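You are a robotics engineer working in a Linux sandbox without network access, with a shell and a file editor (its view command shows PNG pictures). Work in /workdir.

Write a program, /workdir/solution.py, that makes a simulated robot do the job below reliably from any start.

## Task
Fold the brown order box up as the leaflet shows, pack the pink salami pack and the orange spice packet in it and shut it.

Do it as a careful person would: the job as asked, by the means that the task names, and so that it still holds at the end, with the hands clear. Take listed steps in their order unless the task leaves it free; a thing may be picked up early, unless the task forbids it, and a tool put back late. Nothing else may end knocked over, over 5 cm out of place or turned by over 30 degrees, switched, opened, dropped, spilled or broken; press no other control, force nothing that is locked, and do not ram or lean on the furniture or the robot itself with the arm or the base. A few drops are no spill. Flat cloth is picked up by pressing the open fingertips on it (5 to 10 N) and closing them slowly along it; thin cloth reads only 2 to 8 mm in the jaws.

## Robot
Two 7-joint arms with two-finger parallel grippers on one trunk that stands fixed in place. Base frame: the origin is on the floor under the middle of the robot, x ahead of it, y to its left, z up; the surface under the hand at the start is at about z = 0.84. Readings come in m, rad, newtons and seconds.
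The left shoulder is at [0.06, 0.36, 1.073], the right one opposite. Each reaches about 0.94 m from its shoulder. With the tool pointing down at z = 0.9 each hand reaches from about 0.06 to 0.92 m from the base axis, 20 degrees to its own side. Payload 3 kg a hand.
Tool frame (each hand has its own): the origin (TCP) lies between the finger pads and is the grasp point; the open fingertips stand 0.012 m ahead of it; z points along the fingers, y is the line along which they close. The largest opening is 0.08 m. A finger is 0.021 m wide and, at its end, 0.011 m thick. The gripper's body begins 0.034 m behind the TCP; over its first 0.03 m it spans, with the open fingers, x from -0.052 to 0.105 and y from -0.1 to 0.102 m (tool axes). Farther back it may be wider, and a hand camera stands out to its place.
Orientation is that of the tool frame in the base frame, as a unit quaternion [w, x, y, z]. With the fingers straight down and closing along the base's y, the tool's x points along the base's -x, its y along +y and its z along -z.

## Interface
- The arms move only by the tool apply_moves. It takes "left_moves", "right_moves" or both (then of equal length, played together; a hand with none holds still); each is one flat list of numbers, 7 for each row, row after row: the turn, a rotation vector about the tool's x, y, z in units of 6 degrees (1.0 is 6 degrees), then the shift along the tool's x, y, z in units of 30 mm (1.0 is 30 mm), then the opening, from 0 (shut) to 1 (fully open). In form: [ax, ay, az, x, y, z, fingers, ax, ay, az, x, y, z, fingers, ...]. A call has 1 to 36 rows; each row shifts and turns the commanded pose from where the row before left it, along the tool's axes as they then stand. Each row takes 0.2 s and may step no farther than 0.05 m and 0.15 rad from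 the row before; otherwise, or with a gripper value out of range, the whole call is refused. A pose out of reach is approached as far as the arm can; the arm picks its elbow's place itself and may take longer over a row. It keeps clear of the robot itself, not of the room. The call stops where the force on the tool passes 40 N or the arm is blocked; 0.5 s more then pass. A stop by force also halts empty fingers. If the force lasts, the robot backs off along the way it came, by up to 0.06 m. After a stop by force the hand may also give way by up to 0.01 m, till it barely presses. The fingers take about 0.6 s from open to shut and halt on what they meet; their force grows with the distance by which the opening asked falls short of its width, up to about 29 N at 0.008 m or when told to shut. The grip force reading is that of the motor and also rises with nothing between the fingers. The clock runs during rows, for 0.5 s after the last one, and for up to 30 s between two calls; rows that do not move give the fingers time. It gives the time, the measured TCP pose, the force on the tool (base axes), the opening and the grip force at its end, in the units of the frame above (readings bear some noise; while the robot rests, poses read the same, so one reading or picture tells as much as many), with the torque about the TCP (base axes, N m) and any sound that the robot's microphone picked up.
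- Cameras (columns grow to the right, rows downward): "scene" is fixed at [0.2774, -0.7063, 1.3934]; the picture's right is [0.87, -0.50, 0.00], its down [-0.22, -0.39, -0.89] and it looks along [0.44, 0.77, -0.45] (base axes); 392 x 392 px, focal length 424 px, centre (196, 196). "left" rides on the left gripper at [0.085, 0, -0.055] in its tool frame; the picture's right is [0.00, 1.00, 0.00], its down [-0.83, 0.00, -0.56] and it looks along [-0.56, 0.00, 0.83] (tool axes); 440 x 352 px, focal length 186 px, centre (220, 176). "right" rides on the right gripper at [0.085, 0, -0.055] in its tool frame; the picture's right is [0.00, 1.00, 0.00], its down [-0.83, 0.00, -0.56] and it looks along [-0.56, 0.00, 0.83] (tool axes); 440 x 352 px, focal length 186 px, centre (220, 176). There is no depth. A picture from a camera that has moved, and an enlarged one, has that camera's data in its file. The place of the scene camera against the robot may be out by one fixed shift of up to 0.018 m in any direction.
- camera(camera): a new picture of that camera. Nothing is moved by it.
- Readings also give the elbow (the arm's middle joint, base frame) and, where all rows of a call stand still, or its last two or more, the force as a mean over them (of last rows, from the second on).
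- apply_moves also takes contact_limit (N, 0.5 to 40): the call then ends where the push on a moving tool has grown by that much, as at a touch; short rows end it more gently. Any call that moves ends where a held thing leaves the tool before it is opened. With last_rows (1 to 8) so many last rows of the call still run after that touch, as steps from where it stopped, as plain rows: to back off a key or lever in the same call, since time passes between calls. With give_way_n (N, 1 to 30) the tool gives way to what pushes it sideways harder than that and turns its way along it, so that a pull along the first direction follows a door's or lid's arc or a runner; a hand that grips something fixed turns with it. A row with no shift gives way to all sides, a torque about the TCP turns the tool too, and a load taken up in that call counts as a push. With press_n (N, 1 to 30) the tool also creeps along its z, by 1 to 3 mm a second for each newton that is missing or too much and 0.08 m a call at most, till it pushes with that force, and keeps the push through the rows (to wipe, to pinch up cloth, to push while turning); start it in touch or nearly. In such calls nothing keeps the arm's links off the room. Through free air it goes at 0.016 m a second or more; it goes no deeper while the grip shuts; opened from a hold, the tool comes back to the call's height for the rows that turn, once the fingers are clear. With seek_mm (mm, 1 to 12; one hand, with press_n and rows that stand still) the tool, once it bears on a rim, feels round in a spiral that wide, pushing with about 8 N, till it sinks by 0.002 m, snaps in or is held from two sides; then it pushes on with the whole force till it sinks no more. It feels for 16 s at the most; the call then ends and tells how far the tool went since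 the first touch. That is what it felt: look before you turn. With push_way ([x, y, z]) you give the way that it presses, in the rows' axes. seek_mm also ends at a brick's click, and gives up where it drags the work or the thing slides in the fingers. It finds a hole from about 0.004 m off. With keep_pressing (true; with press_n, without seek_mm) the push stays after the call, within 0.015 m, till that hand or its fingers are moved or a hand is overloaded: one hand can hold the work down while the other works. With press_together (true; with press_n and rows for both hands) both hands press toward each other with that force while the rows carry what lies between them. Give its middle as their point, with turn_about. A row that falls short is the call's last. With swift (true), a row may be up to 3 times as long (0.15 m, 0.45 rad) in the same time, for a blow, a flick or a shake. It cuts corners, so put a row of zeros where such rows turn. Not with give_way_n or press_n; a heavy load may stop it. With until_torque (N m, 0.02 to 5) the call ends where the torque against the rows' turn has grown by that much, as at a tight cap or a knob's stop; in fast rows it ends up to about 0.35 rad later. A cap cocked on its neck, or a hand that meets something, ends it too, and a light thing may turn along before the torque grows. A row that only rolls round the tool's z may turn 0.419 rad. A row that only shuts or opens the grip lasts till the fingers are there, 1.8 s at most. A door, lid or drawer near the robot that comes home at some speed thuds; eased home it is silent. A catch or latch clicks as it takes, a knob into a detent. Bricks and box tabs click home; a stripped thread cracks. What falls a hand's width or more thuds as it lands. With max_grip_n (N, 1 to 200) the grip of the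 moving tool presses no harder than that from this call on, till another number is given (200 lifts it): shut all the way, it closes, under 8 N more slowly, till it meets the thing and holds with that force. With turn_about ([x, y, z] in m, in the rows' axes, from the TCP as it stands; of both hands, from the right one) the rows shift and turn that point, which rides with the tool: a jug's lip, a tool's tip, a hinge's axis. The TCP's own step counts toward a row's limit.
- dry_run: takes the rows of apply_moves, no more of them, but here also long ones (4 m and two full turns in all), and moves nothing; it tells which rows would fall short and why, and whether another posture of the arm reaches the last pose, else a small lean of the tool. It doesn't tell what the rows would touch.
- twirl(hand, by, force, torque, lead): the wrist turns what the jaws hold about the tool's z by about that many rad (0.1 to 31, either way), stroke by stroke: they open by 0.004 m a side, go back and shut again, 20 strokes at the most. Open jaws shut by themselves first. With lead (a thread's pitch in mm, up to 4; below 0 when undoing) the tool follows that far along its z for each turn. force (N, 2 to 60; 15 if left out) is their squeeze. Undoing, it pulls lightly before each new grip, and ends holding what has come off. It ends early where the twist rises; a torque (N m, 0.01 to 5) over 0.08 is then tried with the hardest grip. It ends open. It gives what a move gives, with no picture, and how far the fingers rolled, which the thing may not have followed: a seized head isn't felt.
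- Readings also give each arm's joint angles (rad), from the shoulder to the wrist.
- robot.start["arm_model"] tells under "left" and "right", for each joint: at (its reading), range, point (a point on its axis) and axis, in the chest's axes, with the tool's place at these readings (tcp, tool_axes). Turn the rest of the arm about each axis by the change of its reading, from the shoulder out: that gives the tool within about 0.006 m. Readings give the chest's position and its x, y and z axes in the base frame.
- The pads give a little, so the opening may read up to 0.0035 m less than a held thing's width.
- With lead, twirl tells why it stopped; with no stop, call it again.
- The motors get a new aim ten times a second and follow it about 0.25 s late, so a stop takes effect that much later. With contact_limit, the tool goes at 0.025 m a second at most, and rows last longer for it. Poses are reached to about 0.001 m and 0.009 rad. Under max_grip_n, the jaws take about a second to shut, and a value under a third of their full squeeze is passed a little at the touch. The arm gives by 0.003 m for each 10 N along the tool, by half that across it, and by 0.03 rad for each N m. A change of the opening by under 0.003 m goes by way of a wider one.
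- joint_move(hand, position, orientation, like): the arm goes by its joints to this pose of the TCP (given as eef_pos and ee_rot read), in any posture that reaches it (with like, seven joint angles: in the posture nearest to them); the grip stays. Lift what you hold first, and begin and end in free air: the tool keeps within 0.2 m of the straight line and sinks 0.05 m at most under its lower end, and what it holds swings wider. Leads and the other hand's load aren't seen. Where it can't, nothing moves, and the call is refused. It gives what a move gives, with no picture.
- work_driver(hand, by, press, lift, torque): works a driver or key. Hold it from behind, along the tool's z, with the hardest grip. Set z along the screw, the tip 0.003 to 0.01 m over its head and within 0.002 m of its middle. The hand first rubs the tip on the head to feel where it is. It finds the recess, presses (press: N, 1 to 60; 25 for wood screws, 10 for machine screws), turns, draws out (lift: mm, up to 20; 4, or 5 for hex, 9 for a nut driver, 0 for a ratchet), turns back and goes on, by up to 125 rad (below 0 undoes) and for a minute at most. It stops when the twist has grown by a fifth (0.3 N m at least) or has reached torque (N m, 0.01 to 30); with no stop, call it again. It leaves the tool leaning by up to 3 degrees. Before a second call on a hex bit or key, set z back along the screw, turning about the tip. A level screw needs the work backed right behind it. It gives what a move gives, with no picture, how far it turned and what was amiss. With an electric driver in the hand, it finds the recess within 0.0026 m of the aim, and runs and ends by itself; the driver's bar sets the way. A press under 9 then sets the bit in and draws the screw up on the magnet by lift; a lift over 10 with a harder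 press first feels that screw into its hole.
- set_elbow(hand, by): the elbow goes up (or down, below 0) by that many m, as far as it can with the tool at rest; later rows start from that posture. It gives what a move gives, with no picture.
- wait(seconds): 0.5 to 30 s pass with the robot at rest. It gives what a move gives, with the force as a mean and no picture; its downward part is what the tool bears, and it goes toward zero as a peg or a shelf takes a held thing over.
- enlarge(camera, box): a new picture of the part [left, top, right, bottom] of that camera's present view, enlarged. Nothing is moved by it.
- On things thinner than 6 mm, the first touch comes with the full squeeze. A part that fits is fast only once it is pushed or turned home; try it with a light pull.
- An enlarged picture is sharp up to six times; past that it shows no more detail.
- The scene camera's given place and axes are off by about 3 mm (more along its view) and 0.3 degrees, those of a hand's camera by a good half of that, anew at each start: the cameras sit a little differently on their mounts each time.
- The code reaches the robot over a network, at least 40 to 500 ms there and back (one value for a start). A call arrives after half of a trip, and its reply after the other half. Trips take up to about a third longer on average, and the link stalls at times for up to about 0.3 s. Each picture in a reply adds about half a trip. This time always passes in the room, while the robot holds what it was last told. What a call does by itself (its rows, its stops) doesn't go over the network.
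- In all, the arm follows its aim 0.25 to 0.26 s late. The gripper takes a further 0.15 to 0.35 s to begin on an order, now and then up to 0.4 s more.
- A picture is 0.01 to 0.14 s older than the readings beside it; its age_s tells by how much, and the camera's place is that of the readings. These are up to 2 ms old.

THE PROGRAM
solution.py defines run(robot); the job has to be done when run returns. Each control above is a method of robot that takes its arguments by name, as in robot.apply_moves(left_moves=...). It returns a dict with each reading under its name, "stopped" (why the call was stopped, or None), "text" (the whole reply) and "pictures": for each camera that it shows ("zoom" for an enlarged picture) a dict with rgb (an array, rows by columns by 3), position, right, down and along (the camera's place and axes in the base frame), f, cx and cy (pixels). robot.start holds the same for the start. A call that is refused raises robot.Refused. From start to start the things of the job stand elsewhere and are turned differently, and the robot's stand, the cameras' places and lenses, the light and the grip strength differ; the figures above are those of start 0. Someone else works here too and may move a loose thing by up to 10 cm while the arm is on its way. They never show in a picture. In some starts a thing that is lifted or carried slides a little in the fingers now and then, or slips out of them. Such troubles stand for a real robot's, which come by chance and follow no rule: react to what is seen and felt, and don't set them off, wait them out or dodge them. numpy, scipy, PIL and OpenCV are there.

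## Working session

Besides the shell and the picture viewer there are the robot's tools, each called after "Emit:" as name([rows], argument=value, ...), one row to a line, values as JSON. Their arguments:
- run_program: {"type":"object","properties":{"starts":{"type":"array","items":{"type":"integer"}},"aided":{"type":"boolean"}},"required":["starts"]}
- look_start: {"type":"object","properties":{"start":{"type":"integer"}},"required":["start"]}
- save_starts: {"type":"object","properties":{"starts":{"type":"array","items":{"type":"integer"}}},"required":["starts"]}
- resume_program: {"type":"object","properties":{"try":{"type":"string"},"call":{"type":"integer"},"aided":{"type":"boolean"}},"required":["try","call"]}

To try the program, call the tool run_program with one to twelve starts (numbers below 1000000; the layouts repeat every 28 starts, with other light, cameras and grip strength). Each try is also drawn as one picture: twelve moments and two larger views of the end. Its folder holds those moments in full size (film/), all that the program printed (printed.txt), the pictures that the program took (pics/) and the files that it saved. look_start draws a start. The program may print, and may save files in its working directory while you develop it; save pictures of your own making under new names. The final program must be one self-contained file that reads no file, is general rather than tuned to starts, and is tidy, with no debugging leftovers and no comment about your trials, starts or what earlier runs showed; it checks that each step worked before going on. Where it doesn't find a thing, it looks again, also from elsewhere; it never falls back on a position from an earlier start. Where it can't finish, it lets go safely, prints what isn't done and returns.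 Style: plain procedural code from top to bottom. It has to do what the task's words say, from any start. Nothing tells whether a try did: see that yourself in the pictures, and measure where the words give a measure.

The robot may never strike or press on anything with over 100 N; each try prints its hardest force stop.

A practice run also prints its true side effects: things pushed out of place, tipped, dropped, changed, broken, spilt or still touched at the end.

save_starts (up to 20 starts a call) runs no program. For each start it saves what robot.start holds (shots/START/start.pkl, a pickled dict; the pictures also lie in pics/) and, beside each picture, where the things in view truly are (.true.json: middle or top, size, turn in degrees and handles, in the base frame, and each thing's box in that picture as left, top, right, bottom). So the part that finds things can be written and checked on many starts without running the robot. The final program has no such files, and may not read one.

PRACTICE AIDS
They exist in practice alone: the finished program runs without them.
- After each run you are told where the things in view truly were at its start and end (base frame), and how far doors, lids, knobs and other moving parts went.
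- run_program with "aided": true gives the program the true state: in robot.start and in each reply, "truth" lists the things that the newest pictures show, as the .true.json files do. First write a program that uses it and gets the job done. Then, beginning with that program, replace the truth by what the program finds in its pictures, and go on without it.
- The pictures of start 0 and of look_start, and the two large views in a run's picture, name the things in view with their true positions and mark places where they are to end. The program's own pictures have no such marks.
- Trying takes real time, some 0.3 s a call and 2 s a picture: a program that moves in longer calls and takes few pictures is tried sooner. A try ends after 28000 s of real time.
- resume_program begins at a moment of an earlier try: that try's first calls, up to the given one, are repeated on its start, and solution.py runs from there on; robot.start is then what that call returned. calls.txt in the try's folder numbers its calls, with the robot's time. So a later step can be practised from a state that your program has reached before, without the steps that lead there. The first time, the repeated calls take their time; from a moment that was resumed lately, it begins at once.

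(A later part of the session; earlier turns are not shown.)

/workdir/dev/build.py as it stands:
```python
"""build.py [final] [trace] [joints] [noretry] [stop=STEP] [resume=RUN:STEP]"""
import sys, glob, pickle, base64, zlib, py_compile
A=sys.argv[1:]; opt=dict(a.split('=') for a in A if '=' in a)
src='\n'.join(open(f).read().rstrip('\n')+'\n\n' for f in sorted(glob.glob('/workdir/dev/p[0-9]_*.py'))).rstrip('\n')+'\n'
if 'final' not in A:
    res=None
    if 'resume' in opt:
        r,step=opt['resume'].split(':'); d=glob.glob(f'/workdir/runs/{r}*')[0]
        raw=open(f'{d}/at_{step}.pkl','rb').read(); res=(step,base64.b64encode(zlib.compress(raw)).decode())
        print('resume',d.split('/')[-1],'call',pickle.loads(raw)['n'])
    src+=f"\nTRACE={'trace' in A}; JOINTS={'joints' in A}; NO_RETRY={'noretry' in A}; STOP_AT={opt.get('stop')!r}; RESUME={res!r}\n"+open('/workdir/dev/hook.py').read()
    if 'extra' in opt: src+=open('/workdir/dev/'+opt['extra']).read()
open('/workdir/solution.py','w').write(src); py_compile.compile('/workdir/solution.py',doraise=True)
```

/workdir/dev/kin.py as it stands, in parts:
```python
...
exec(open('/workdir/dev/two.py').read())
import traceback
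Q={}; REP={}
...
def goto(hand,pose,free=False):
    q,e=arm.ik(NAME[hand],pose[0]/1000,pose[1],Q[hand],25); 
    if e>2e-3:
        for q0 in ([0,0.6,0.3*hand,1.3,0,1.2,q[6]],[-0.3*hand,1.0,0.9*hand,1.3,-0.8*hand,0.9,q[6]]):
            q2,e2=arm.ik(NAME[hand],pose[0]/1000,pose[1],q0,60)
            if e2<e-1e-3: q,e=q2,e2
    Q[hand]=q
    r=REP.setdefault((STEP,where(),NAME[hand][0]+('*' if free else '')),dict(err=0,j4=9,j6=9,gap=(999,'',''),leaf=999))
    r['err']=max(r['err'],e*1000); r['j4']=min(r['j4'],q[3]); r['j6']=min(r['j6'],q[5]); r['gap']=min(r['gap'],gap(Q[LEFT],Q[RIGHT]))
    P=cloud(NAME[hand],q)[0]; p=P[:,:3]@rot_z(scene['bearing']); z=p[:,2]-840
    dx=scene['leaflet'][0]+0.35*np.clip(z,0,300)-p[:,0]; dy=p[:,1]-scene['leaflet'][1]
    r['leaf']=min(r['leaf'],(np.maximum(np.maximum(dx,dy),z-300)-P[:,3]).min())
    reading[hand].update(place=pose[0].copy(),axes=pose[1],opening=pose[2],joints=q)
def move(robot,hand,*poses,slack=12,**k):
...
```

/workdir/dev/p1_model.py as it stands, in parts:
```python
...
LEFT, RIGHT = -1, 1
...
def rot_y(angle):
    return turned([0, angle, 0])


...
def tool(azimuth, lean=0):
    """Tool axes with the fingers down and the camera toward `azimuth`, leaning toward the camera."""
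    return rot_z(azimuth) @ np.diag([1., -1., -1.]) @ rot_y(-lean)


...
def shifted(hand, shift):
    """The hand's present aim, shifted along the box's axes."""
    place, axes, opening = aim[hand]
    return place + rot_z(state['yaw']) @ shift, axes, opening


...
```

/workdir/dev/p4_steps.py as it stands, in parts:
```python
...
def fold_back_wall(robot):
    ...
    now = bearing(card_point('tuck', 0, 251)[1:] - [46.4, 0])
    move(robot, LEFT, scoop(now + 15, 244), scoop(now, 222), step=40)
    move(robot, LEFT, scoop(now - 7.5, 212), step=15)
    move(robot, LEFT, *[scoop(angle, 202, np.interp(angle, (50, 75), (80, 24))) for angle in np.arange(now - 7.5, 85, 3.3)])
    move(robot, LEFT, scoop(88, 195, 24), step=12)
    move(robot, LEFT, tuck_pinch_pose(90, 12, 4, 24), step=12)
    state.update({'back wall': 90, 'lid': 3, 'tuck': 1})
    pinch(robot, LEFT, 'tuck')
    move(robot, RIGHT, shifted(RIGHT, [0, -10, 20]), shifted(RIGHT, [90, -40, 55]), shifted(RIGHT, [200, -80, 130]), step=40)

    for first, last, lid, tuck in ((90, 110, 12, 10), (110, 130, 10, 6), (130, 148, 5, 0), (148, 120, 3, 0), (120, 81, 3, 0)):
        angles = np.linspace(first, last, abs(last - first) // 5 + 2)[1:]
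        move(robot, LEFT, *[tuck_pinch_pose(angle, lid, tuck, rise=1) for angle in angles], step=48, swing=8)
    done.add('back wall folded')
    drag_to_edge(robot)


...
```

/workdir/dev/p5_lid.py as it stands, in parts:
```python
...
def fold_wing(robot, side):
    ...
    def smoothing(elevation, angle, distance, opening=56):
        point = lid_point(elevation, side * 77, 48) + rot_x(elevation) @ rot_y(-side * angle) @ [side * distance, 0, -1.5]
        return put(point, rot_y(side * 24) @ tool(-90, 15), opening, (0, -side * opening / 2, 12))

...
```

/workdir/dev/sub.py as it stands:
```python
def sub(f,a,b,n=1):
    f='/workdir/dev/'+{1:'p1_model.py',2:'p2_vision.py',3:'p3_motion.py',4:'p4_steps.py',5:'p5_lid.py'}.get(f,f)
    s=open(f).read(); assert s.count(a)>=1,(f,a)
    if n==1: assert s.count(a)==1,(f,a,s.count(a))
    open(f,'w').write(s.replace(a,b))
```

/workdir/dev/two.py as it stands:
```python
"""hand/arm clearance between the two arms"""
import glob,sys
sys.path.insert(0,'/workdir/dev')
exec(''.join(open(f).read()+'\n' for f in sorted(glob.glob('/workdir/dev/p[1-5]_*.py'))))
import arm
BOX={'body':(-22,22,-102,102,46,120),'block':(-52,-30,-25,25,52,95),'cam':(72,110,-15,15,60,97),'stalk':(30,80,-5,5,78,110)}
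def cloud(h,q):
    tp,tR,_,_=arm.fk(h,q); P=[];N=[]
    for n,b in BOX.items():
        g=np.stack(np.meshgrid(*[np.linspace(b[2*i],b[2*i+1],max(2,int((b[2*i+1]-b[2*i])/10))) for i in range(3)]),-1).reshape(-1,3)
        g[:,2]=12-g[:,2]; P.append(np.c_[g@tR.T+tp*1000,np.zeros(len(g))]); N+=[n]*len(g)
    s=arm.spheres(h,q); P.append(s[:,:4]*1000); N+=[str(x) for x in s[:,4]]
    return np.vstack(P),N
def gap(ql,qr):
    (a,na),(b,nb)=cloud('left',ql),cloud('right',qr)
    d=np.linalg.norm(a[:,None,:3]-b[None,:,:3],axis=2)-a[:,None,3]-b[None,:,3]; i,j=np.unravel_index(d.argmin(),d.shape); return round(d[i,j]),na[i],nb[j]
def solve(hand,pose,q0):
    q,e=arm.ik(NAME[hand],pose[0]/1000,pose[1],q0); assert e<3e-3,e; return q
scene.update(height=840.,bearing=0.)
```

```bash
cd /workdir/dev; sed -i "s/^    reading\[hand\].update(place=pose\[0\].copy()/    if os.environ.get('V')==where(): print(STEP,NAME[hand][0],np.round(to_box(pose[0]+12*pose[1][:,2])),np.round(q,1),gap(Q[LEFT],Q[RIGHT]),'cam',np.round(to_box(pose[0]+pose[1]@[110,0,-60])))\n&/; s/^import traceback/import traceback,os/" kin.py; V=fold_wing python3 kin.py 503 -33 164 | grep -E "^prepare" | cut -c1-160 | awk 'NR%2==0'
```

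```text
prepare_right_wing r [173.  43. 256.] [-0.6  0.6  1.3  1.8 -0.2  0.8 -0.9] (221, 'body', 'body') cam [305.  43. 256.]
prepare_right_wing r [170.  67. 163.] [-0.5  0.9  1.2  1.9 -0.2  0.5 -1.1] (178, 'body', 'body') cam [299.  67. 136.]
prepare_right_wing r [150.  67.  83.] [-0.4  1.   1.1  1.8 -0.2  0.4 -1.1] (149, 'body', 'block') cam [279.  67.  56.]
prepare_right_wing r [111.  65.  80.] [-0.3  1.   1.1  1.8 -0.2  0.4 -1.1] (111, 'body', 'body') cam [240.  65.  53.]
prepare_right_wing r [109.  63.  91.] [-0.3  1.   1.1  1.8 -0.2  0.4 -1.1] (109, 'body', 'body') cam [238.  63.  65.]
prepare_right_wing r [107.  60. 101.] [-0.3  1.   1.1  1.8 -0.2  0.4 -1.1] (107, 'body', 'body') cam [236.  60.  74.]
prepare_right_wing r [105.  57. 105.] [-0.3  1.   1.1  1.8 -0.2  0.4 -1. ] (105, 'body', 'body') cam [234.  57.  79.]
prepare_right_wing r [104.  62. 106.] [-0.3  1.1  1.1  1.7 -0.1  0.5 -1. ] (107, 'body', 'body') cam [231.  56.  71.]
prepare_right_wing r [104.  68. 105.] [-0.3  1.1  1.1  1.6 -0.   0.6 -0.9] (105, 'body', 'body') cam [228.  41.  71.]
prepare_right_wing r [103.  69. 106.] [-0.3  1.   1.1  1.7  0.   0.6 -0.7] (92, 'body', 'body') cam [222.  17.  86.]
prepare_right_wing r [101.  71. 106.] [-0.2  0.9  1.   1.7  0.1  0.6 -0.4] (83, 'body', 'body') cam [211.  -2. 108.]
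prepare_right_wing r [ 98.  71. 108.] [-0.1  0.8  0.8  1.6  0.   0.6 -0.2] (68, 'body', 'body') cam [195. -16. 128.]
prepare_right_wing r [ 94.  67. 111.] [ 0.1  0.7  0.7  1.7 -0.   0.5  0.1] (47, 'body', 'body') cam [173. -34. 140.]
prepare_right_wing r [ 90.  63. 113.] [ 0.2  0.6  0.5  1.7 -0.1  0.6  0.3] (35, 'body', 'body') cam [149. -49. 148.]
prepare_right_wing r [ 85.  60. 114.] [ 0.4  0.6  0.3  1.6 -0.2  0.6  0.6] (36, 'body', 'body') cam [121. -60. 153.]
prepare_right_wing r [ 80.  58. 115.] [ 0.6  0.6  0.2  1.5 -0.4  0.8  0.9] (43, 'body', 'body') cam [ 92. -67. 153.]
prepare_right_wing r [ 77.  57. 115.] [ 0.6  0.6  0.2  1.5 -0.4  0.8  1. ] (40, 'block', 'body') cam [ 77. -69. 152.]
prepare_right_wing r [ 68.  64. 123.] [ 0.4  0.6  0.4  1.7 -0.1  0.4  0.8] (49, 'body', 'cam') cam [ 84. -61. 160.]
prepare_right_wing r [ 32.  82. 123.] [ 0.4  0.7  0.3  1.5 -0.1  0.5  0.8] (14, 'body', 'cam') cam [ 49. -43. 160.]
prepare_right_wing r [ 13. 100.  93.] [ 0.5  0.8  0.3  1.3 -0.2  0.5  0.8] (4, 'body', 'cam') cam [ 29. -25. 130.]
prepare_right_wing r [ 35.  84. 122.] [ 0.4  0.7  0.4  1.5 -0.1  0.5  0.8] (17, 'body', 'cam') cam [ 52. -41. 159.]
prepare_right_wing r [ 63.  71. 132.] [ 0.4  0.6  0.4  1.6 -0.1  0.5  0.8] (47, 'body', 'cam') cam [ 80. -54. 170.]
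prepare_right_wing r [ 93.  38. 192.] [ 0.3  0.4  0.4  1.8 -0.   0.5  0.7] (87, '7.0', 'body') cam [110. -87. 229.]
prepare_right_wing r [147.  18. 245.] [0.1 0.2 0.5 1.9 0.1 0.6 0.6] (129, '7.0', 'body') cam [ 163. -107.  283.]
prepare_left_wing l [-173.   39.  260.] [-0.2  0.1  0.   1.9  0.6  1.3 -2. ] (228, 'body', 'body') cam [-305.   39.  260.]
prepare_left_wing l [-170.   59.  172.] [-0.3  0.3  0.   1.9  0.8  1.3 -2.2] (184, 'body', 'body') cam [-299.   59.  145.]
prepare_left_wing l [-150.   59.   92.] [-0.3  0.4  0.   2.   0.8  1.2 -2.3] (150, 'body', 'body') cam [-279.   59.   65.]
prepare_left_wing l [-111.   58.   87.] [-0.2  0.4  0.1  2.   0.9  1.1 -2.3] (111, 'body', 'body') cam [-240.   58.   60.]
prepare_left_wing l [-109.   58.   95.] [-0.2  0.3  0.1  2.   0.9  1.1 -2.2] (109, 'body', 'body') cam [-238.   58.   68.]
prepare_left_wing l [-107.   57.  102.] [-0.2  0.3  0.1  2.   0.9  1.1 -2.2] (108, 'body', 'body') cam [-236.   57.   75.]
prepare_left_wing l [-105.   56.  106.] [-0.2  0.3  0.1  2.   0.9  1.1 -2.2] (106, 'body', 'body') cam [-234.   56.   79.]
prepare_left_wing l [-104.   62.  106.] [-0.2  0.4  0.1  1.9  0.8  1.3 -2.1] (111, 'body', 'body') cam [-231.   56.   71.]
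prepare_left_wing l [-104.   68.  105.] [-0.2  0.5  0.1  1.8  0.8  1.4 -1.9] (116, 'body', 'body') cam [-228.   41.   71.]
prepare_left_wing l [-103.   69.  106.] [-0.2  0.4  0.   1.9  0.9  1.3 -1.6] (107, 'body', 'body') cam [-222.   17.   86.]
prepare_left_wing l [-101.   71.  106.] [-0.1  0.4 -0.   1.9  0.8  1.2 -1.4] (97, 'body', 'body') cam [-211.   -2.  108.]
prepare_left_wing l [-98.  71. 108.] [-0.1  0.3 -0.   2.   0.8  1.1 -1.2] (85, 'body', 'body') cam [-195.  -16.  128.]
prepare_left_wing l [-94.  67. 111.] [ 0.   0.2 -0.   2.1  0.7  0.9 -1. ] (69, 'body', 'body') cam [-173.  -34.  140.]
prepare_left_wing l [-90.  63. 113.] [ 0.1  0.2 -0.1  2.2  0.6  0.7 -0.8] (62, 'body', 'body') cam [-149.  -49.  148.]
prepare_left_wing l [-85.  60. 114.] [ 0.2  0.1 -0.1  2.3  0.4  0.5 -0.5] (64, 'body', 'body') cam [-121.  -60.  153.]
prepare_left_wing l [-80.  58. 115.] [ 0.3  0.1 -0.1  2.3  0.1  0.4 -0.1] (37, '5.7', '7.0') cam [-92. -67. 153.]
prepare_left_wing l [-77.  57. 115.] [ 0.3  0.1 -0.2  2.3 -0.   0.4  0.2] (26, '5.7', '7.0') cam [-77. -69. 152.]
prepare_left_wing l [-68.  64. 123.] [ 0.1  0.1 -0.   2.2  0.8  0.6 -0.5] (49, 'cam', 'body') cam [-84. -61. 160.]
prepare_left_wing l [-32.  82. 123.] [ 0.2  0.2 -0.   2.2  0.7  0.6 -0.4] (22, 'cam', 'body') cam [-49. -43. 160.]
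prepare_left_wing l [-13. 100.  93.] [ 0.2  0.3  0.   2.1  0.8  0.5 -0.4] (17, 'cam', 'body') cam [-29. -25. 130.]
prepare_left_wing l [-35.  84. 122.] [ 0.2  0.2 -0.   2.2  0.7  0.6 -0.4] (26, 'cam', 'body') cam [-52. -41. 159.]
prepare_left_wing l [-63.  71. 132.] [ 0.1  0.1 -0.   2.2  0.7  0.6 -0.4] (47, 'cam', 'body') cam [-80. -54. 170.]
prepare_left_wing l [-93.  38. 192.] [ 0.1 -0.  -0.1  2.3  0.6  0.7 -0.4] (109, 'cam', 'body') cam [-110.  -87.  229.]
prepare_left_wing l [-147.   18.  245.] [ 0.  -0.2 -0.1  2.3  0.5  0.9 -0.4] (166, 'body', '7.0') cam [-163. -107.  283.]
prepare_left_wing fold_wing l err 0 j4 1.78 j6 0.42 (17, 'cam', 'body') leaf 91
```

```bash
cd /workdir/dev; cat > /tmp/e3.py <<'E'
exec(open('/workdir/dev/sub.py').read())
sub(5,"rot_y(side * 24) @ tool(-90, 15)","rot_y(side * 22) @ tool(-90 + side * 12, 15)")
sub(4,"shifted(RIGHT, [90, -40, 55]), shifted(RIGHT, [200, -80, 130])","shifted(RIGHT, [70, -55, 55]), shifted(RIGHT, [150, -170, 130])")
E
python3 /tmp/e3.py; (python3 kin.py 503 -33 164) > /tmp/k1 2>&1 & python3 kin.py 603 -250 -52 > /tmp/k2 2>&1; wait; cat /tmp/k1 /tmp/k2 | grep -v "^build_left_side.*'body', 'block'"; for r in 060_start14 061_start14 062_start14 063_start14; do echo $r $(grep "^==" ../runs/$r/log.txt | awk '{print $4":"$7}'); done; ls ../runs | cut -c1-3 | uniq -c | tail -8
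```

```text
ready [565. 287. -52.] work [578. 307. -90.] [578. 207. -90.]
prepare_right_wing fold_wing r err 0 j4 1.38 j6 0.41 (17, 'body', 'cam') leaf 36
prepare_left_wing fold_wing l err 0 j4 1.78 j6 0.42 (18, 'cam', 'body') leaf 95
ready [665.  70. -36.] work [661.  90. -90.] [661.  63. -90.]
fold_front_wall turn_up_front_wall r err 0 j4 1.42 j6 0.03 (241, 'block', '7.0') leaf 154
prepare_right_wing fold_wing r err 0 j4 1.38 j6 0.57 (17, 'body', 'cam') leaf 53
prepare_left_wing fold_wing l err 0 j4 1.46 j6 0.54 (18, 'cam', 'body') leaf 124
prepare_tuck fold_tuck l err 0 j4 0.60 j6 0.42 (26, '5.7', '7.0') leaf 96
shut_lid bring_lid_over l err 0 j4 0.66 j6 0.79 (43, 'block', 'block') leaf 83
060_start14 328:476s 425:756s
061_start14 0:0s 44:68s 94:168s 118:204s 191:358s 249:504s 287:608s
062_start14 0:0s 44:65s 94:174s 118:219s 191:403s 228:495s
063_start14 0:0s 44:93s 96:211s 120:260s 197:441s 255:578s 397:1072s 420:1135s 530:1623s 573:1825s 701:2139s
      1 057
      1 058
      4 059
      1 060
      5 061
      6 062
      6 063
      1 064
```

```bash
cd /workdir/dev; python3 build.py trace joints
```

```text
(no output)
```

Emit:
run_program(starts=[14,0,8,23,22,7,6,17,21], aided=true)

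```text
start 14: the program ran to its end; ended at 920 s after 919 calls; force stops 2, the hardest at 42 N; side effects: none; picture: runs/065_start14/film.png
truly, at the start (base frame, m): brown order box middle [0.607, 0.181, 0.841], turned -86.0 degrees; pink salami pack middle [0.621, -0.201, 0.853], turned -22.0 degrees; brown order box inside top [0.611, 0.181, 0.843], turned -86.0 degrees; orange spice packet middle [0.662, -0.13, 0.852], turned -31.0 degrees; small steel tray middle [0.639, -0.165, 0.846], turned -26.0 degrees; brown order box right inner wall middle [0.619, -0.004, 0.841], turned to -0.0 degrees (shut 90.0, open 0.0); brown order box right wall top middle [0.617, 0.028, 0.841], turned to -0.0 degrees (shut 90.0, open 0.0); brown order box right front ear middle [0.539, 0.071, 0.841], turned to -0.0 degrees (shut 90.0, open 0.0); brown order box left front ear middle [0.525, 0.281, 0.841], turned to -0.0 degrees (shut 90.0, open 0.0); brown order box right outer wall middle [0.615, 0.062, 0.841], turned to -0.0 degrees (shut 90.0, open 0.0); brown order box left outer wall middle [0.599, 0.3, 0.841], turned to -0.0 degrees (shut 90.0, open 0.0); brown order box front wall middle [0.531, 0.176, 0.841], turned to 0.0 degrees (shut 90.0, open 0.0); brown order box left wall top middle [0.597, 0.334, 0.841], turned to -0.0 degrees (shut 90.0, open 0.0); brown order box left inner wall middle [0.595, 0.366, 0.841], turned to -0.0 degrees (shut 90.0, open 0.0); brown order box right back ear middle [0.689, 0.081, 0.841], turned to 0.0 degrees (shut 90.0, open 0.0); brown order box left back ear middle [0.676, 0.291, 0.841], turned to 0.0 degrees (shut 90.0, open 0.0)
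truly, at the end (base frame, m): brown order box right wall top middle [0.602, 0.101, 0.903], turned to 86.9 degrees (shut 90.0, open 0.0); brown order box left wall top middle [0.642, 0.267, 0.903], turned to 88.8 degrees (shut 90.0, open 0.0); brown order box right lid wing middle [0.606, 0.108, 0.889], turned to 90.0 degrees (shut 90.0, open 0.0); brown order box left lid wing middle [0.643, 0.258, 0.889], turned to 90.7 degrees (shut 90.0, open 0.0); brown order box right outer wall middle [0.601, 0.098, 0.872], turned to 89.5 degrees (shut 90.0, open 0.0); brown order box lid middle [0.628, 0.182, 0.91], turned to 82.8 degrees (shut 90.0, open 0.0); brown order box left outer wall middle [0.643, 0.27, 0.872], turned to 89.5 degrees (shut 90.0, open 0.0); brown order box left front ear middle [0.613, 0.274, 0.873], turned to 89.3 degrees (shut 90.0, open 0.0); brown order box tuck flap middle [0.581, 0.194, 0.892], turned to 91.5 degrees (shut 90.0, open 0.0); brown order box back wall middle [0.669, 0.172, 0.872], turned to 86.8 degrees (shut 90.0, open 0.0); small steel tray middle [0.642, -0.159, 0.846], turned -26.0 degrees; brown order box front wall middle [0.573, 0.196, 0.871], turned to 82.1 degrees (shut 90.0, open 0.0); order box leaflet middle [0.873, -0.154, 0.973], turned -89.0 degrees
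truly, parts that move: brown order box right inner wall turns from 90 (shut) to 0 (open) degrees: -0 at the start, -0 to 110.5 on the way, 92.3 at the end; brown order box right wall top turns from 90 (shut) to 0 (open) degrees: -0 at the start, -0.1 to 93.2 on the way, 86.9 at the end; brown order box right front ear turns from 90 (shut) to 0 (open) degrees: -0 at the start, -26.1 to 162.9 on the way, 89.3 at the end; brown order box left front ear turns from 90 (shut) to 0 (open) degrees: -0 at the start, -26.1 to 161.7 on the way, 89.3 at the end; brown order box right outer wall turns from 90 (shut) to 0 (open) degrees: -0 at the start, -0.2 to 90.4 on the way, 89.5 at the end; brown order box left outer wall turns from 90 (shut) to 0 (open) degrees: -0 at the start, -1.4 to 90.4 on the way, 89.5 at the end; brown order box front wall turns from 90 (shut) to 0 (open) degrees: 0 at the start, -0.3 to 149.5 on the way, 82.1 at the end; brown order box left wall top turns from 90 (shut) to 0 (open) degrees: -0 at the start, -0.1 to 93 on the way, 88.8 at the end
shut_lid: the left hand was stopped: stopped in row 21 (left hand): the force on the tool passed its limit at 42 N (the readings are from after the stop); the commanded pose is now the measured one
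shut_lid: the tuck did not go in behind the front wall
shut_lid: the lid does not stay shut
Not done: shut lid

start 0: the program ran to its end; ended at 947 s after 927 calls; force stops 1, the hardest at 46 N; side effects: none; picture: runs/065_start0/film.png
truly, at the start (base frame, m): brown order box middle [0.689, 0.246, 0.841], turned -65.0 degrees; pink salami pack middle [0.683, -0.071, 0.853], turned 98.0 degrees; brown order box inside top [0.693, 0.248, 0.843], turned -65.0 degrees; orange spice packet middle [0.601, -0.073, 0.852], turned 89.0 degrees; brown order box left front ear middle [0.577, 0.31, 0.841], turned to -0.0 degrees (shut 90.0, open 0.0); order box leaflet middle [0.859, -0.193, 0.973], turned -87.0 degrees; small steel tray middle [0.643, -0.075, 0.846], turned 94.0 degrees; brown order box front wall middle [0.62, 0.214, 0.841], turned to 0.0 degrees (shut 90.0, open 0.0); brown order box left outer wall middle [0.64, 0.354, 0.841], turned to -0.0 degrees (shut 90.0, open 0.0); brown order box left wall top middle [0.625, 0.385, 0.841], turned to -0.0 degrees (shut 90.0, open 0.0); brown order box left inner wall middle [0.612, 0.415, 0.841], turned to -0.0 degrees (shut 90.0, open 0.0); brown order box left back ear middle [0.714, 0.373, 0.841], turned to 0.0 degrees (shut 90.0, open 0.0); brown order box right front ear middle [0.665, 0.119, 0.841], turned to -0.0 degrees (shut 90.0, open 0.0); brown order box back wall middle [0.759, 0.278, 0.841], turned to -0.0 degrees (shut 90.0, open 0.0); brown order box right inner wall middle [0.767, 0.077, 0.841], turned to -0.0 degrees (shut 90.0, open 0.0); brown order box right outer wall middle [0.739, 0.138, 0.841], turned to -0.0 degrees (shut 90.0, open 0.0)
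truly, at the end (base frame, m): brown order box middle [0.607, 0.195, 0.841], turned -104.0 degrees; brown order box right wall top middle [0.586, 0.112, 0.903], turned to 88.1 degrees (shut 90.0, open 0.0); brown order box left wall top middle [0.628, 0.278, 0.903], turned to 86.6 degrees (shut 90.0, open 0.0); brown order box right lid wing middle [0.59, 0.12, 0.895], turned to 91.0 degrees (shut 90.0, open 0.0); brown order box left lid wing middle [0.627, 0.269, 0.895], turned to 90.5 degrees (shut 90.0, open 0.0); brown order box lid middle [0.614, 0.193, 0.916], turned to 75.7 degrees (shut 90.0, open 0.0); brown order box right outer wall middle [0.585, 0.109, 0.872], turned to 89.5 degrees (shut 90.0, open 0.0); brown order box left outer wall middle [0.629, 0.281, 0.872], turned to 89.5 degrees (shut 90.0, open 0.0); brown order box tuck flap middle [0.567, 0.205, 0.904], turned to 93.7 degrees (shut 90.0, open 0.0); small steel tray middle [0.643, -0.075, 0.846], turned 94.0 degrees; brown order box back wall middle [0.654, 0.183, 0.872], turned to 86.4 degrees (shut 90.0, open 0.0); brown order box front wall middle [0.558, 0.207, 0.871], turned to 82.3 degrees (shut 90.0, open 0.0)
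truly, parts that move: brown order box left front ear turns from 90 (shut) to 0 (open) degrees: -0 at the start, -25.2 to 164.2 on the way, 89.3 at the end; brown order box front wall turns from 90 (shut) to 0 (open) degrees: 0 at the start, -0.3 to 149.2 on the way, 82.3 at the end; brown order box left outer wall turns from 90 (shut) to 0 (open) degrees: -0 at the start, -1.4 to 90.4 on the way, 89.5 at the end; brown order box left wall top turns from 90 (shut) to 0 (open) degrees: -0 at the start, -0.2 to 91.3 on the way, 86.6 at the end; brown order box left inner wall turns from 90 (shut) to 0 (open) degrees: -0 at the start, -0.3 to 110.8 on the way, 91.9 at the end; brown order box left back ear turns from 90 (shut) to 0 (open) degrees: 0 at the start, -3.1 to 161.1 on the way, 89.3 at the end; brown order box right front ear turns from 90 (shut) to 0 (open) degrees: -0 at the start, -25.3 to 166 on the way, 89.3 at the end; brown order box back wall turns from 90 (shut) to 0 (open) degrees: -0 at the start, -0 to 138 on the way, 86.4 at the end
shut_lid: the left hand was stopped: stopped in row 22 (left hand): the force on the tool passed its limit at 46 N (the readings are from after the stop); the commanded pose is now the measured one
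shut_lid: the tuck did not go in behind the front wall
shut_lid: the lid does not stay shut
Not done: shut lid

start 8: the program ran to its end; ended at 1204 s after 933 calls; force stops 2, the hardest at 46 N; side effects: none; picture: runs/065_start8/film.png
truly, at the start (base frame, m): brown order box middle [0.749, 0.277, 0.841], turned 37.0 degrees; pink salami pack middle [0.674, -0.105, 0.853], turned 50.0 degrees; brown order box inside top [0.747, 0.28, 0.843], turned 37.0 degrees; orange spice packet middle [0.618, -0.045, 0.852], turned 41.0 degrees; brown order box left lid wing middle [0.578, 0.338, 0.841], turned to 0.0 degrees (shut 90.0, open 0.0); brown order box tuck flap middle [0.614, 0.456, 0.841], turned to -0.0 degrees (shut 90.0, open 0.0); brown order box lid middle [0.657, 0.398, 0.841], turned to -0.0 degrees (shut 90.0, open 0.0); brown order box left back ear middle [0.62, 0.274, 0.841], turned to 0.0 degrees (shut 90.0, open 0.0); small steel tray middle [0.645, -0.077, 0.846], turned 46.0 degrees; order box leaflet middle [0.877, -0.065, 0.973], turned -90.0 degrees; brown order box back wall middle [0.703, 0.338, 0.841], turned to -0.0 degrees (shut 90.0, open 0.0); brown order box left outer wall middle [0.654, 0.205, 0.841], turned to -0.0 degrees (shut 90.0, open 0.0); brown order box left wall top middle [0.627, 0.185, 0.841], turned to -0.0 degrees (shut 90.0, open 0.0); brown order box right lid wing middle [0.737, 0.457, 0.841], turned to 0.0 degrees (shut 90.0, open 0.0); brown order box left inner wall middle [0.6, 0.165, 0.841], turned to -0.0 degrees (shut 90.0, open 0.0); brown order box right back ear middle [0.787, 0.4, 0.841], turned to 0.0 degrees (shut 90.0, open 0.0)
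truly, at the end (base frame, m): brown order box right wall top middle [0.596, 0.141, 0.903], turned to 89.3 degrees (shut 90.0, open 0.0); brown order box left wall top middle [0.634, 0.307, 0.903], turned to 90.2 degrees (shut 90.0, open 0.0); brown order box right lid wing middle [0.601, 0.149, 0.883], turned to 92.1 degrees (shut 90.0, open 0.0); brown order box left lid wing middle [0.635, 0.297, 0.883], turned to 92.5 degrees (shut 90.0, open 0.0); brown order box right outer wall middle [0.595, 0.137, 0.872], turned to 89.5 degrees (shut 90.0, open 0.0); brown order box left outer wall middle [0.634, 0.31, 0.872], turned to 89.5 degrees (shut 90.0, open 0.0); brown order box lid middle [0.619, 0.223, 0.905], turned to 89.0 degrees (shut 90.0, open 0.0); small steel tray middle [0.639, -0.083, 0.846], turned 51.0 degrees; brown order box tuck flap middle [0.573, 0.233, 0.881], turned to 89.2 degrees (shut 90.0, open 0.0); brown order box back wall middle [0.661, 0.213, 0.872], turned to 87.6 degrees (shut 90.0, open 0.0); brown order box front wall middle [0.567, 0.235, 0.872], turned to 85.6 degrees (shut 90.0, open 0.0); order box leaflet middle [0.877, -0.065, 0.973], turned -90.0 degrees
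truly, parts that move: brown order box left lid wing turns from 90 (shut) to 0 (open) degrees: 0 at the start, -0.3 to 172 on the way, 92.5 at the end; brown order box tuck flap turns from 90 (shut) to 0 (open) degrees: -0 at the start, -5.1 to 111.3 on the way, 89.2 at the end; brown order box lid turns from 90 (shut) to 0 (open) degrees: -0 at the start, -95.4 to 97.4 on the way, 89 at the end; brown order box left back ear turns from 90 (shut) to 0 (open) degrees: 0 at the start, -3.7 to 163.2 on the way, 89.4 at the end; brown order box back wall turns from 90 (shut) to 0 (open) degrees: -0 at the start, -0 to 138.1 on the way, 87.6 at the end; brown order box left outer wall turns from 90 (shut) to 0 (open) degrees: -0 at the start, -1.4 to 90.4 on the way, 89.5 at the end; brown order box left wall top turns from 90 (shut) to 0 (open) degrees: -0 at the start, -0.1 to 94.4 on the way, 90.2 at the end; brown order box right lid wing turns from 90 (shut) to 0 (open) degrees: 0 at the start, -1 to 172 on the way, 92.1 at the end
shut_lid: the left hand was stopped: stopped in row 21 (left hand): the force on the tool passed its limit at 46 N (the readings are from after the stop); the commanded pose is now the measured one
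shut_lid: the tuck did not go in behind the front wall
shut_lid: the lid does not stay shut
Not done: shut lid

start 23: the program ran to its end; ended at 780 s after 731 calls; force stops 0; side effects: none; picture: runs/065_start23/film.png
truly, at the start (base frame, m): brown order box middle [0.713, 0.236, 0.841], turned -64.0 degrees; pink salami pack middle [0.757, -0.214, 0.853], turned -177.0 degrees; brown order box inside top [0.717, 0.238, 0.843], turned -64.0 degrees; orange spice packet middle [0.751, -0.296, 0.852], turned 174.0 degrees; brown order box left front ear middle [0.6, 0.297, 0.841], turned to -0.0 degrees (shut 90.0, open 0.0); brown order box front wall middle [0.645, 0.202, 0.841], turned to 0.0 degrees (shut 90.0, open 0.0); brown order box left outer wall middle [0.661, 0.343, 0.841], turned to -0.0 degrees (shut 90.0, open 0.0); brown order box left wall top middle [0.646, 0.373, 0.841], turned to -0.0 degrees (shut 90.0, open 0.0); brown order box left inner wall middle [0.632, 0.403, 0.841], turned to -0.0 degrees (shut 90.0, open 0.0); brown order box right front ear middle [0.692, 0.109, 0.841], turned to -0.0 degrees (shut 90.0, open 0.0); brown order box left back ear middle [0.735, 0.364, 0.841], turned to 0.0 degrees (shut 90.0, open 0.0); small steel tray middle [0.757, -0.254, 0.846], turned 179.0 degrees; brown order box back wall middle [0.783, 0.27, 0.841], turned to -0.0 degrees (shut 90.0, open 0.0); brown order box right outer wall middle [0.766, 0.129, 0.841], turned to -0.0 degrees (shut 90.0, open 0.0); brown order box right wall top middle [0.78, 0.099, 0.841], turned to -0.0 degrees (shut 90.0, open 0.0)
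truly, at the end (base frame, m): brown order box middle [0.667, 0.063, 0.841], turned -91.0 degrees; pink salami pack middle [0.757, -0.214, 0.853], turned -177.0 degrees; brown order box inside top [0.671, 0.063, 0.843], turned -91.0 degrees; orange spice packet middle [0.751, -0.296, 0.852], turned 174.0 degrees; brown order box tuck flap middle [0.81, 0.061, 0.979], turned to -1.0 degrees (shut 90.0, open 0.0); brown order box left lid wing middle [0.742, 0.139, 0.948], turned to 91.1 degrees (shut 90.0, open 0.0); brown order box lid middle [0.756, 0.062, 0.932], turned to -40.6 degrees (shut 90.0, open 0.0); brown order box right lid wing middle [0.739, -0.014, 0.948], turned to 92.1 degrees (shut 90.0, open 0.0); brown order box right wall top middle [0.666, -0.022, 0.903], turned to 87.9 degrees (shut 90.0, open 0.0); brown order box right front ear middle [0.638, -0.021, 0.871], turned to 89.3 degrees (shut 90.0, open 0.0); brown order box right outer wall middle [0.666, -0.025, 0.872], turned to 89.5 degrees (shut 90.0, open 0.0); brown order box right inner wall middle [0.666, -0.018, 0.873], turned to 91.5 degrees (shut 90.0, open 0.0); brown order box right back ear middle [0.696, -0.022, 0.873], turned to 89.3 degrees (shut 90.0, open 0.0); brown order box left wall top middle [0.669, 0.149, 0.903], turned to 88.2 degrees (shut 90.0, open 0.0); brown order box back wall middle [0.718, 0.062, 0.872], turned to 82.1 degrees (shut 90.0, open 0.0); brown order box left back ear middle [0.699, 0.148, 0.873], turned to 89.3 degrees (shut 90.0, open 0.0)
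truly, parts that move: brown order box left front ear turns from 90 (shut) to 0 (open) degrees: -0 at the start, -22.1 to 170.6 on the way, 89.3 at the end; brown order box front wall turns from 90 (shut) to 0 (open) degrees: 0 at the start, -0.4 to 147.8 on the way, 87.3 at the end; brown order box left outer wall turns from 90 (shut) to 0 (open) degrees: -0 at the start, -1.4 to 90.4 on the way, 89.5 at the end; brown order box left wall top turns from 90 (shut) to 0 (open) degrees: -0 at the start, -0.3 to 91.3 on the way, 88.2 at the end; brown order box left inner wall turns from 90 (shut) to 0 (open) degrees: -0 at the start, -0.3 to 111.2 on the way, 91.2 at the end; brown order box right front ear turns from 90 (shut) to 0 (open) degrees: -0 at the start, -22.1 to 169.9 on the way, 89.3 at the end; brown order box left back ear turns from 90 (shut) to 0 (open) degrees: 0 at the start, -3.1 to 155.5 on the way, 89.3 at the end; brown order box back wall turns from 90 (shut) to 0 (open) degrees: -0 at the start, -0 to 138 on the way, 82.1 at the end
prepare_tuck: the left hand cannot reach its place
while letting go: the left hand cannot reach its place
prepare_tuck: the left hand cannot reach its place
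while letting go: the left hand cannot reach its place
prepare_tuck: the left hand cannot reach its place
while letting go: the left hand cannot reach its place
Not done: prepare tuck, pack salami, pack spice, shut lid

start 22: the program ran to its end; ended at 1182 s after 898 calls; force stops 3, the hardest at 45 N; side effects: none; picture: runs/065_start22/film.png
truly, at the start (base frame, m): brown order box middle [0.664, 0.378, 0.841], turned -57.0 degrees; pink salami pack middle [0.636, 0.019, 0.853], turned -169.0 degrees; brown order box inside top [0.668, 0.381, 0.843], turned -57.0 degrees; orange spice packet middle [0.641, -0.063, 0.852], turned -178.0 degrees; small steel tray middle [0.641, -0.02, 0.846], turned -173.0 degrees; order box leaflet middle [0.863, -0.054, 0.973], turned -93.0 degrees; brown order box left front ear middle [0.544, 0.425, 0.841], turned to -0.0 degrees (shut 90.0, open 0.0); brown order box front wall middle [0.6, 0.337, 0.841], turned to 0.0 degrees (shut 90.0, open 0.0); brown order box left outer wall middle [0.599, 0.478, 0.841], turned to -0.0 degrees (shut 90.0, open 0.0); brown order box left wall top middle [0.581, 0.507, 0.841], turned to -0.0 degrees (shut 90.0, open 0.0); brown order box left inner wall middle [0.563, 0.534, 0.841], turned to -0.0 degrees (shut 90.0, open 0.0); brown order box right front ear middle [0.659, 0.249, 0.841], turned to -0.0 degrees (shut 90.0, open 0.0); brown order box right inner wall middle [0.766, 0.223, 0.841], turned to -0.0 degrees (shut 90.0, open 0.0); brown order box left back ear middle [0.67, 0.508, 0.841], turned to 0.0 degrees (shut 90.0, open 0.0); brown order box right wall top middle [0.748, 0.25, 0.841], turned to -0.0 degrees (shut 90.0, open 0.0); brown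 order box right outer wall middle [0.729, 0.279, 0.841], turned to -0.0 degrees (shut 90.0, open 0.0)
truly, at the end (base frame, m): brown order box middle [0.6, 0.228, 0.841], turned -100.0 degrees; orange spice packet middle [0.607, 0.224, 0.869], turned 80.0 degrees; brown order box right lid wing middle [0.593, 0.153, 0.923], turned to 93.2 degrees (shut 90.0, open 0.0); brown order box right wall top middle [0.585, 0.145, 0.903], turned to 87.8 degrees (shut 90.0, open 0.0); brown order box right outer wall middle [0.584, 0.141, 0.872], turned to 89.5 degrees (shut 90.0, open 0.0); brown order box right inner wall middle [0.585, 0.148, 0.873], turned to 91.5 degrees (shut 90.0, open 0.0); brown order box tuck flap middle [0.569, 0.234, 0.967], turned to 61.0 degrees (shut 90.0, open 0.0); small steel tray middle [0.641, -0.022, 0.846], turned -173.0 degrees; brown order box lid middle [0.623, 0.224, 0.937], turned to 43.9 degrees (shut 90.0, open 0.0); brown order box back wall middle [0.648, 0.22, 0.872], turned to 85.1 degrees (shut 90.0, open 0.0); brown order box front wall middle [0.552, 0.237, 0.872], turned to 86.6 degrees (shut 90.0, open 0.0); brown order box left lid wing middle [0.62, 0.302, 0.923], turned to 92.6 degrees (shut 90.0, open 0.0); order box leaflet middle [0.863, -0.054, 0.973], turned -93.0 degrees; brown order box left wall top middle [0.615, 0.312, 0.903], turned to 89.8 degrees (shut 90.0, open 0.0); brown order box left inner wall middle [0.615, 0.309, 0.873], turned to 89.5 degrees (shut 90.0, open 0.0); brown order box left outer wall middle [0.616, 0.316, 0.872], turned to 89.5 degrees (shut 90.0, open 0.0)
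truly, parts that move: brown order box left front ear turns from 90 (shut) to 0 (open) degrees: -0 at the start, -26.7 to 169.2 on the way, 89.3 at the end; brown order box front wall turns from 90 (shut) to 0 (open) degrees: 0 at the start, -0.2 to 149.4 on the way, 86.6 at the end; brown order box left outer wall turns from 90 (shut) to 0 (open) degrees: -0 at the start, -1.4 to 90.4 on the way, 89.5 at the end; brown order box left wall top turns from 90 (shut) to 0 (open) degrees: -0 at the start, -0 to 94.2 on the way, 89.8 at the end; brown order box left inner wall turns from 90 (shut) to 0 (open) degrees: -0 at the start, -0 to 111.2 on the way, 89.5 at the end; brown order box right front ear turns from 90 (shut) to 0 (open) degrees: -0 at the start, -26.7 to 165 on the way, 89.3 at the end; brown order box right inner wall turns from 90 (shut) to 0 (open) degrees: -0 at the start, -0 to 110.7 on the way, 91.5 at the end; brown order box left back ear turns from 90 (shut) to 0 (open) degrees: 0 at the start, -3.9 to 160.8 on the way, 89.4 at the end
shut_lid: the left hand was stopped: stopped in row 22 (left hand): the force on the tool passed its limit at 45 N (the readings are from after the stop); the commanded pose is now the measured one
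shut_lid: the left hand was stopped: stopped in row 11 (left hand): the force on the tool passed its limit at 42 N (the readings are from after the stop); the commanded pose is now the measured one
shut_lid: the tuck did not go in behind the front wall
Not done: shut lid

start 7: the program ran to its end; ended at 962 s after 946 calls; force stops 2, the hardest at 43 N; side effects: none; picture: runs/065_start7/film.png
truly, at the start (base frame, m): brown order box middle [0.67, 0.27, 0.841], turned -74.0 degrees; pink salami pack middle [0.677, -0.068, 0.853], turned -94.0 degrees; brown order box inside top [0.674, 0.271, 0.843], turned -74.0 degrees; orange spice packet middle [0.758, -0.084, 0.852], turned -103.0 degrees; small steel tray middle [0.717, -0.073, 0.846], turned -98.0 degrees; brown order box left front ear middle [0.569, 0.351, 0.841], turned to -0.0 degrees (shut 90.0, open 0.0); brown order box left outer wall middle [0.638, 0.385, 0.841], turned to -0.0 degrees (shut 90.0, open 0.0); brown order box front wall middle [0.596, 0.25, 0.841], turned to 0.0 degrees (shut 90.0, open 0.0); brown order box left wall top middle [0.628, 0.417, 0.841], turned to -0.0 degrees (shut 90.0, open 0.0); brown order box left inner wall middle [0.619, 0.449, 0.841], turned to -0.0 degrees (shut 90.0, open 0.0); order box leaflet middle [0.927, -0.115, 0.973], turned -90.0 degrees; brown order box right inner wall middle [0.72, 0.092, 0.841], turned to -0.0 degrees (shut 90.0, open 0.0); brown order box left back ear middle [0.714, 0.392, 0.841], turned to 0.0 degrees (shut 90.0, open 0.0); brown order box right wall top middle [0.711, 0.123, 0.841], turned to -0.0 degrees (shut 90.0, open 0.0); brown order box right front ear middle [0.626, 0.149, 0.841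], turned to -0.0 degrees (shut 90.0, open 0.0); brown order box back wall middle [0.744, 0.291, 0.841], turned to -0.0 degrees (shut 90.0, open 0.0)
truly, at the end (base frame, m): brown order box right wall top middle [0.617, 0.086, 0.903], turned to 86.6 degrees (shut 90.0, open 0.0); brown order box left wall top middle [0.651, 0.254, 0.903], turned to 88.0 degrees (shut 90.0, open 0.0); brown order box right lid wing middle [0.622, 0.094, 0.88], turned to 91.0 degrees (shut 90.0, open 0.0); brown order box left lid wing middle [0.652, 0.244, 0.88], turned to 91.1 degrees (shut 90.0, open 0.0); brown order box right outer wall middle [0.616, 0.083, 0.872], turned to 89.5 degrees (shut 90.0, open 0.0); brown order box left outer wall middle [0.651, 0.257, 0.872], turned to 89.5 degrees (shut 90.0, open 0.0); brown order box right inner wall middle [0.618, 0.09, 0.873], turned to 92.7 degrees (shut 90.0, open 0.0); brown order box lid middle [0.636, 0.17, 0.902], turned to 91.5 degrees (shut 90.0, open 0.0); small steel tray middle [0.717, -0.073, 0.846], turned -98.0 degrees; brown order box back wall middle [0.68, 0.161, 0.872], turned to 89.4 degrees (shut 90.0, open 0.0); brown order box tuck flap middle [0.592, 0.178, 0.874], turned to 87.6 degrees (shut 90.0, open 0.0); brown order box front wall middle [0.586, 0.18, 0.872], turned to 86.0 degrees (shut 90.0, open 0.0); order box leaflet middle [0.927, -0.115, 0.973], turned -90.0 degrees
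truly, parts that move: brown order box left front ear turns from 90 (shut) to 0 (open) degrees: -0 at the start, -24.4 to 166.3 on the way, 89.3 at the end; brown order box left outer wall turns from 90 (shut) to 0 (open) degrees: -0 at the start, -1.5 to 90.4 on the way, 89.5 at the end; brown order box front wall turns from 90 (shut) to 0 (open) degrees: 0 at the start, 0 to 148.7 on the way, 86 at the end; brown order box left wall top turns from 90 (shut) to 0 (open) degrees: -0 at the start, -0 to 90.7 on the way, 88 at the end; brown order box left inner wall turns from 90 (shut) to 0 (open) degrees: -0 at the start, -0 to 111.1 on the way, 91.3 at the end; brown order box right inner wall turns from 90 (shut) to 0 (open) degrees: -0 at the start, -0 to 110.9 on the way, 92.7 at the end; brown order box left back ear turns from 90 (shut) to 0 (open) degrees: 0 at the start, -3.2 to 161.9 on the way, 89.4 at the end; brown order box right wall top turns from 90 (shut) to 0 (open) degrees: -0 at the start, -0 to 92.1 on the way, 86.6 at the end
pack_spice: the right hand did not get hold of the spice packet
shut_lid: the left hand was stopped: stopped in row 22 (left hand): the force on the tool passed its limit at 43 N (the readings are from after the stop); the commanded pose is now the measured one
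shut_lid: the lid does not stay shut
shut_lid: the lid does not stay shut
Not done: shut lid

start 6: the program ran to its end; ended at 903 s after 874 calls; force stops 3, the hardest at 45 N; side effects: none; picture: runs/065_start6/film.png
truly, at the start (base frame, m): brown order box middle [0.697, 0.297, 0.841], turned -108.0 degrees; pink salami pack middle [0.648, -0.115, 0.853], turned -98.0 degrees; brown order box inside top [0.7, 0.296, 0.843], turned -108.0 degrees; orange spice packet middle [0.727, -0.137, 0.852], turned -107.0 degrees; small steel tray middle [0.687, -0.124, 0.846], turned -102.0 degrees; order box leaflet middle [0.909, -0.103, 0.973], turned -88.0 degrees; brown order box front wall middle [0.624, 0.321, 0.841], turned to 0.0 degrees (shut 90.0, open 0.0); brown order box right front ear middle [0.593, 0.22, 0.841], turned to -0.0 degrees (shut 90.0, open 0.0); brown order box left front ear middle [0.657, 0.42, 0.841], turned to -0.0 degrees (shut 90.0, open 0.0); brown order box right inner wall middle [0.64, 0.12, 0.841], turned to -0.0 degrees (shut 90.0, open 0.0); brown order box right outer wall middle [0.66, 0.184, 0.841], turned to -0.0 degrees (shut 90.0, open 0.0); brown order box left outer wall middle [0.733, 0.411, 0.841], turned to -0.0 degrees (shut 90.0, open 0.0); brown order box right wall top middle [0.65, 0.152, 0.841], turned to -0.0 degrees (shut 90.0, open 0.0); brown order box back wall middle [0.77, 0.274, 0.841], turned to -0.0 degrees (shut 90.0, open 0.0); brown order box left wall top middle [0.743, 0.443, 0.841], turned to -0.0 degrees (shut 90.0, open 0.0); brown order box right back ear middle [0.737, 0.174, 0.841], turned to 0.0 degrees (shut 90.0, open 0.0)
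truly, at the end (base frame, m): brown order box middle [0.61, 0.178, 0.841], turned -89.0 degrees; pink salami pack middle [0.622, 0.179, 0.852], turned -89.0 degrees; orange spice packet middle [0.615, 0.181, 0.869], turned -90.0 degrees; brown order box left lid wing middle [0.647, 0.255, 0.948], turned to 90.9 degrees (shut 90.0, open 0.0); brown order box right lid wing middle [0.649, 0.102, 0.948], turned to 90.8 degrees (shut 90.0, open 0.0); brown order box right wall top middle [0.611, 0.093, 0.903], turned to 86.3 degrees (shut 90.0, open 0.0); brown order box left wall top middle [0.609, 0.263, 0.903], turned to 88.0 degrees (shut 90.0, open 0.0); brown order box tuck flap middle [0.652, 0.178, 1.007], turned to 59.6 degrees (shut 90.0, open 0.0); brown order box right outer wall middle [0.611, 0.089, 0.872], turned to 89.5 degrees (shut 90.0, open 0.0); brown order box right inner wall middle [0.611, 0.096, 0.873], turned to 93.0 degrees (shut 90.0, open 0.0); brown order box right back ear middle [0.642, 0.093, 0.873], turned to 89.3 degrees (shut 90.0, open 0.0); brown order box left outer wall middle [0.609, 0.266, 0.872], turned to 89.5 degrees (shut 90.0, open 0.0); brown order box lid middle [0.67, 0.179, 0.947], turned to 3.2 degrees (shut 90.0, open 0.0); brown order box left inner wall middle [0.609, 0.259, 0.873], turned to 91.4 degrees (shut 90.0, open 0.0); brown order box left front ear middle [0.582, 0.263, 0.871], turned to 89.3 degrees (shut 90.0, open 0.0); small steel tray middle [0.686, -0.123, 0.846], turned -102.0 degrees
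truly, parts that move: brown order box front wall turns from 90 (shut) to 0 (open) degrees: 0 at the start, -0.1 to 147.2 on the way, 87.7 at the end; brown order box right front ear turns from 90 (shut) to 0 (open) degrees: -0 at the start, -20.4 to 167 on the way, 89.3 at the end; brown order box left front ear turns from 90 (shut) to 0 (open) degrees: -0 at the start, -18.5 to 169.4 on the way, 89.3 at the end; brown order box right inner wall turns from 90 (shut) to 0 (open) degrees: -0 at the start, -0 to 110.6 on the way, 93 at the end; brown order box right outer wall turns from 90 (shut) to 0 (open) degrees: -0 at the start, -0.2 to 90.4 on the way, 89.5 at the end; brown order box left outer wall turns from 90 (shut) to 0 (open) degrees: -0 at the start, -1.4 to 90.4 on the way, 89.5 at the end; brown order box right wall top turns from 90 (shut) to 0 (open) degrees: -0 at the start, -0 to 92.1 on the way, 86.3 at the end; brown order box back wall turns from 90 (shut) to 0 (open) degrees: -0 at the start, -0 to 138.1 on the way, 81.5 at the end
shut_lid: the left hand was stopped: stopped in row 21 (left hand): the force on the tool passed its limit at 45 N (the readings are from after the stop); the commanded pose is now the measured one
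shut_lid: the left hand was stopped: stopped in row 12 (left hand): the force on the tool passed its limit at 43 N (the readings are from after the stop); the commanded pose is now the measured one
shut_lid: the left hand was stopped: stopped in row 6 (left hand): the force on the tool passed its limit at 42 N (the readings are from after the stop); the commanded pose is now the measured one
Not done: shut lid

start 17: the program ran to its end; ended at 884 s after 670 calls; force stops 0; side effects: none; picture: runs/065_start17/film.png
truly, at the start (base frame, m): brown order box middle [0.657, 0.246, 0.841], turned -79.0 degrees; pink salami pack middle [0.648, -0.169, 0.853], turned -45.0 degrees; brown order box inside top [0.661, 0.247, 0.843], turned -79.0 degrees; orange spice packet middle [0.713, -0.118, 0.852], turned -53.0 degrees; small steel tray middle [0.678, -0.142, 0.846], turned -49.0 degrees; brown order box left front ear middle [0.562, 0.334, 0.841], turned to -0.0 degrees (shut 90.0, open 0.0); brown order box left wall top middle [0.627, 0.396, 0.841], turned to -0.0 degrees (shut 90.0, open 0.0); brown order box left outer wall middle [0.634, 0.363, 0.841], turned to -0.0 degrees (shut 90.0, open 0.0); brown order box left inner wall middle [0.62, 0.428, 0.841], turned to -0.0 degrees (shut 90.0, open 0.0); order box leaflet middle [0.927, -0.165, 0.973], turned -90.0 degrees; brown order box front wall middle [0.582, 0.231, 0.841], turned to -0.0 degrees (shut 90.0, open 0.0); brown order box left back ear middle [0.71, 0.364, 0.841], turned to 0.0 degrees (shut 90.0, open 0.0); brown order box right inner wall middle [0.693, 0.064, 0.841], turned to -0.0 degrees (shut 90.0, open 0.0); brown order box back wall middle [0.733,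 0.261, 0.841], turned to -0.0 degrees (shut 90.0, open 0.0); brown order box right wall top middle [0.687, 0.096, 0.841], turned to -0.0 degrees (shut 90.0, open 0.0); brown order box right front ear middle [0.604, 0.128, 0.841], turned to -0.0 degrees (shut 90.0, open 0.0)
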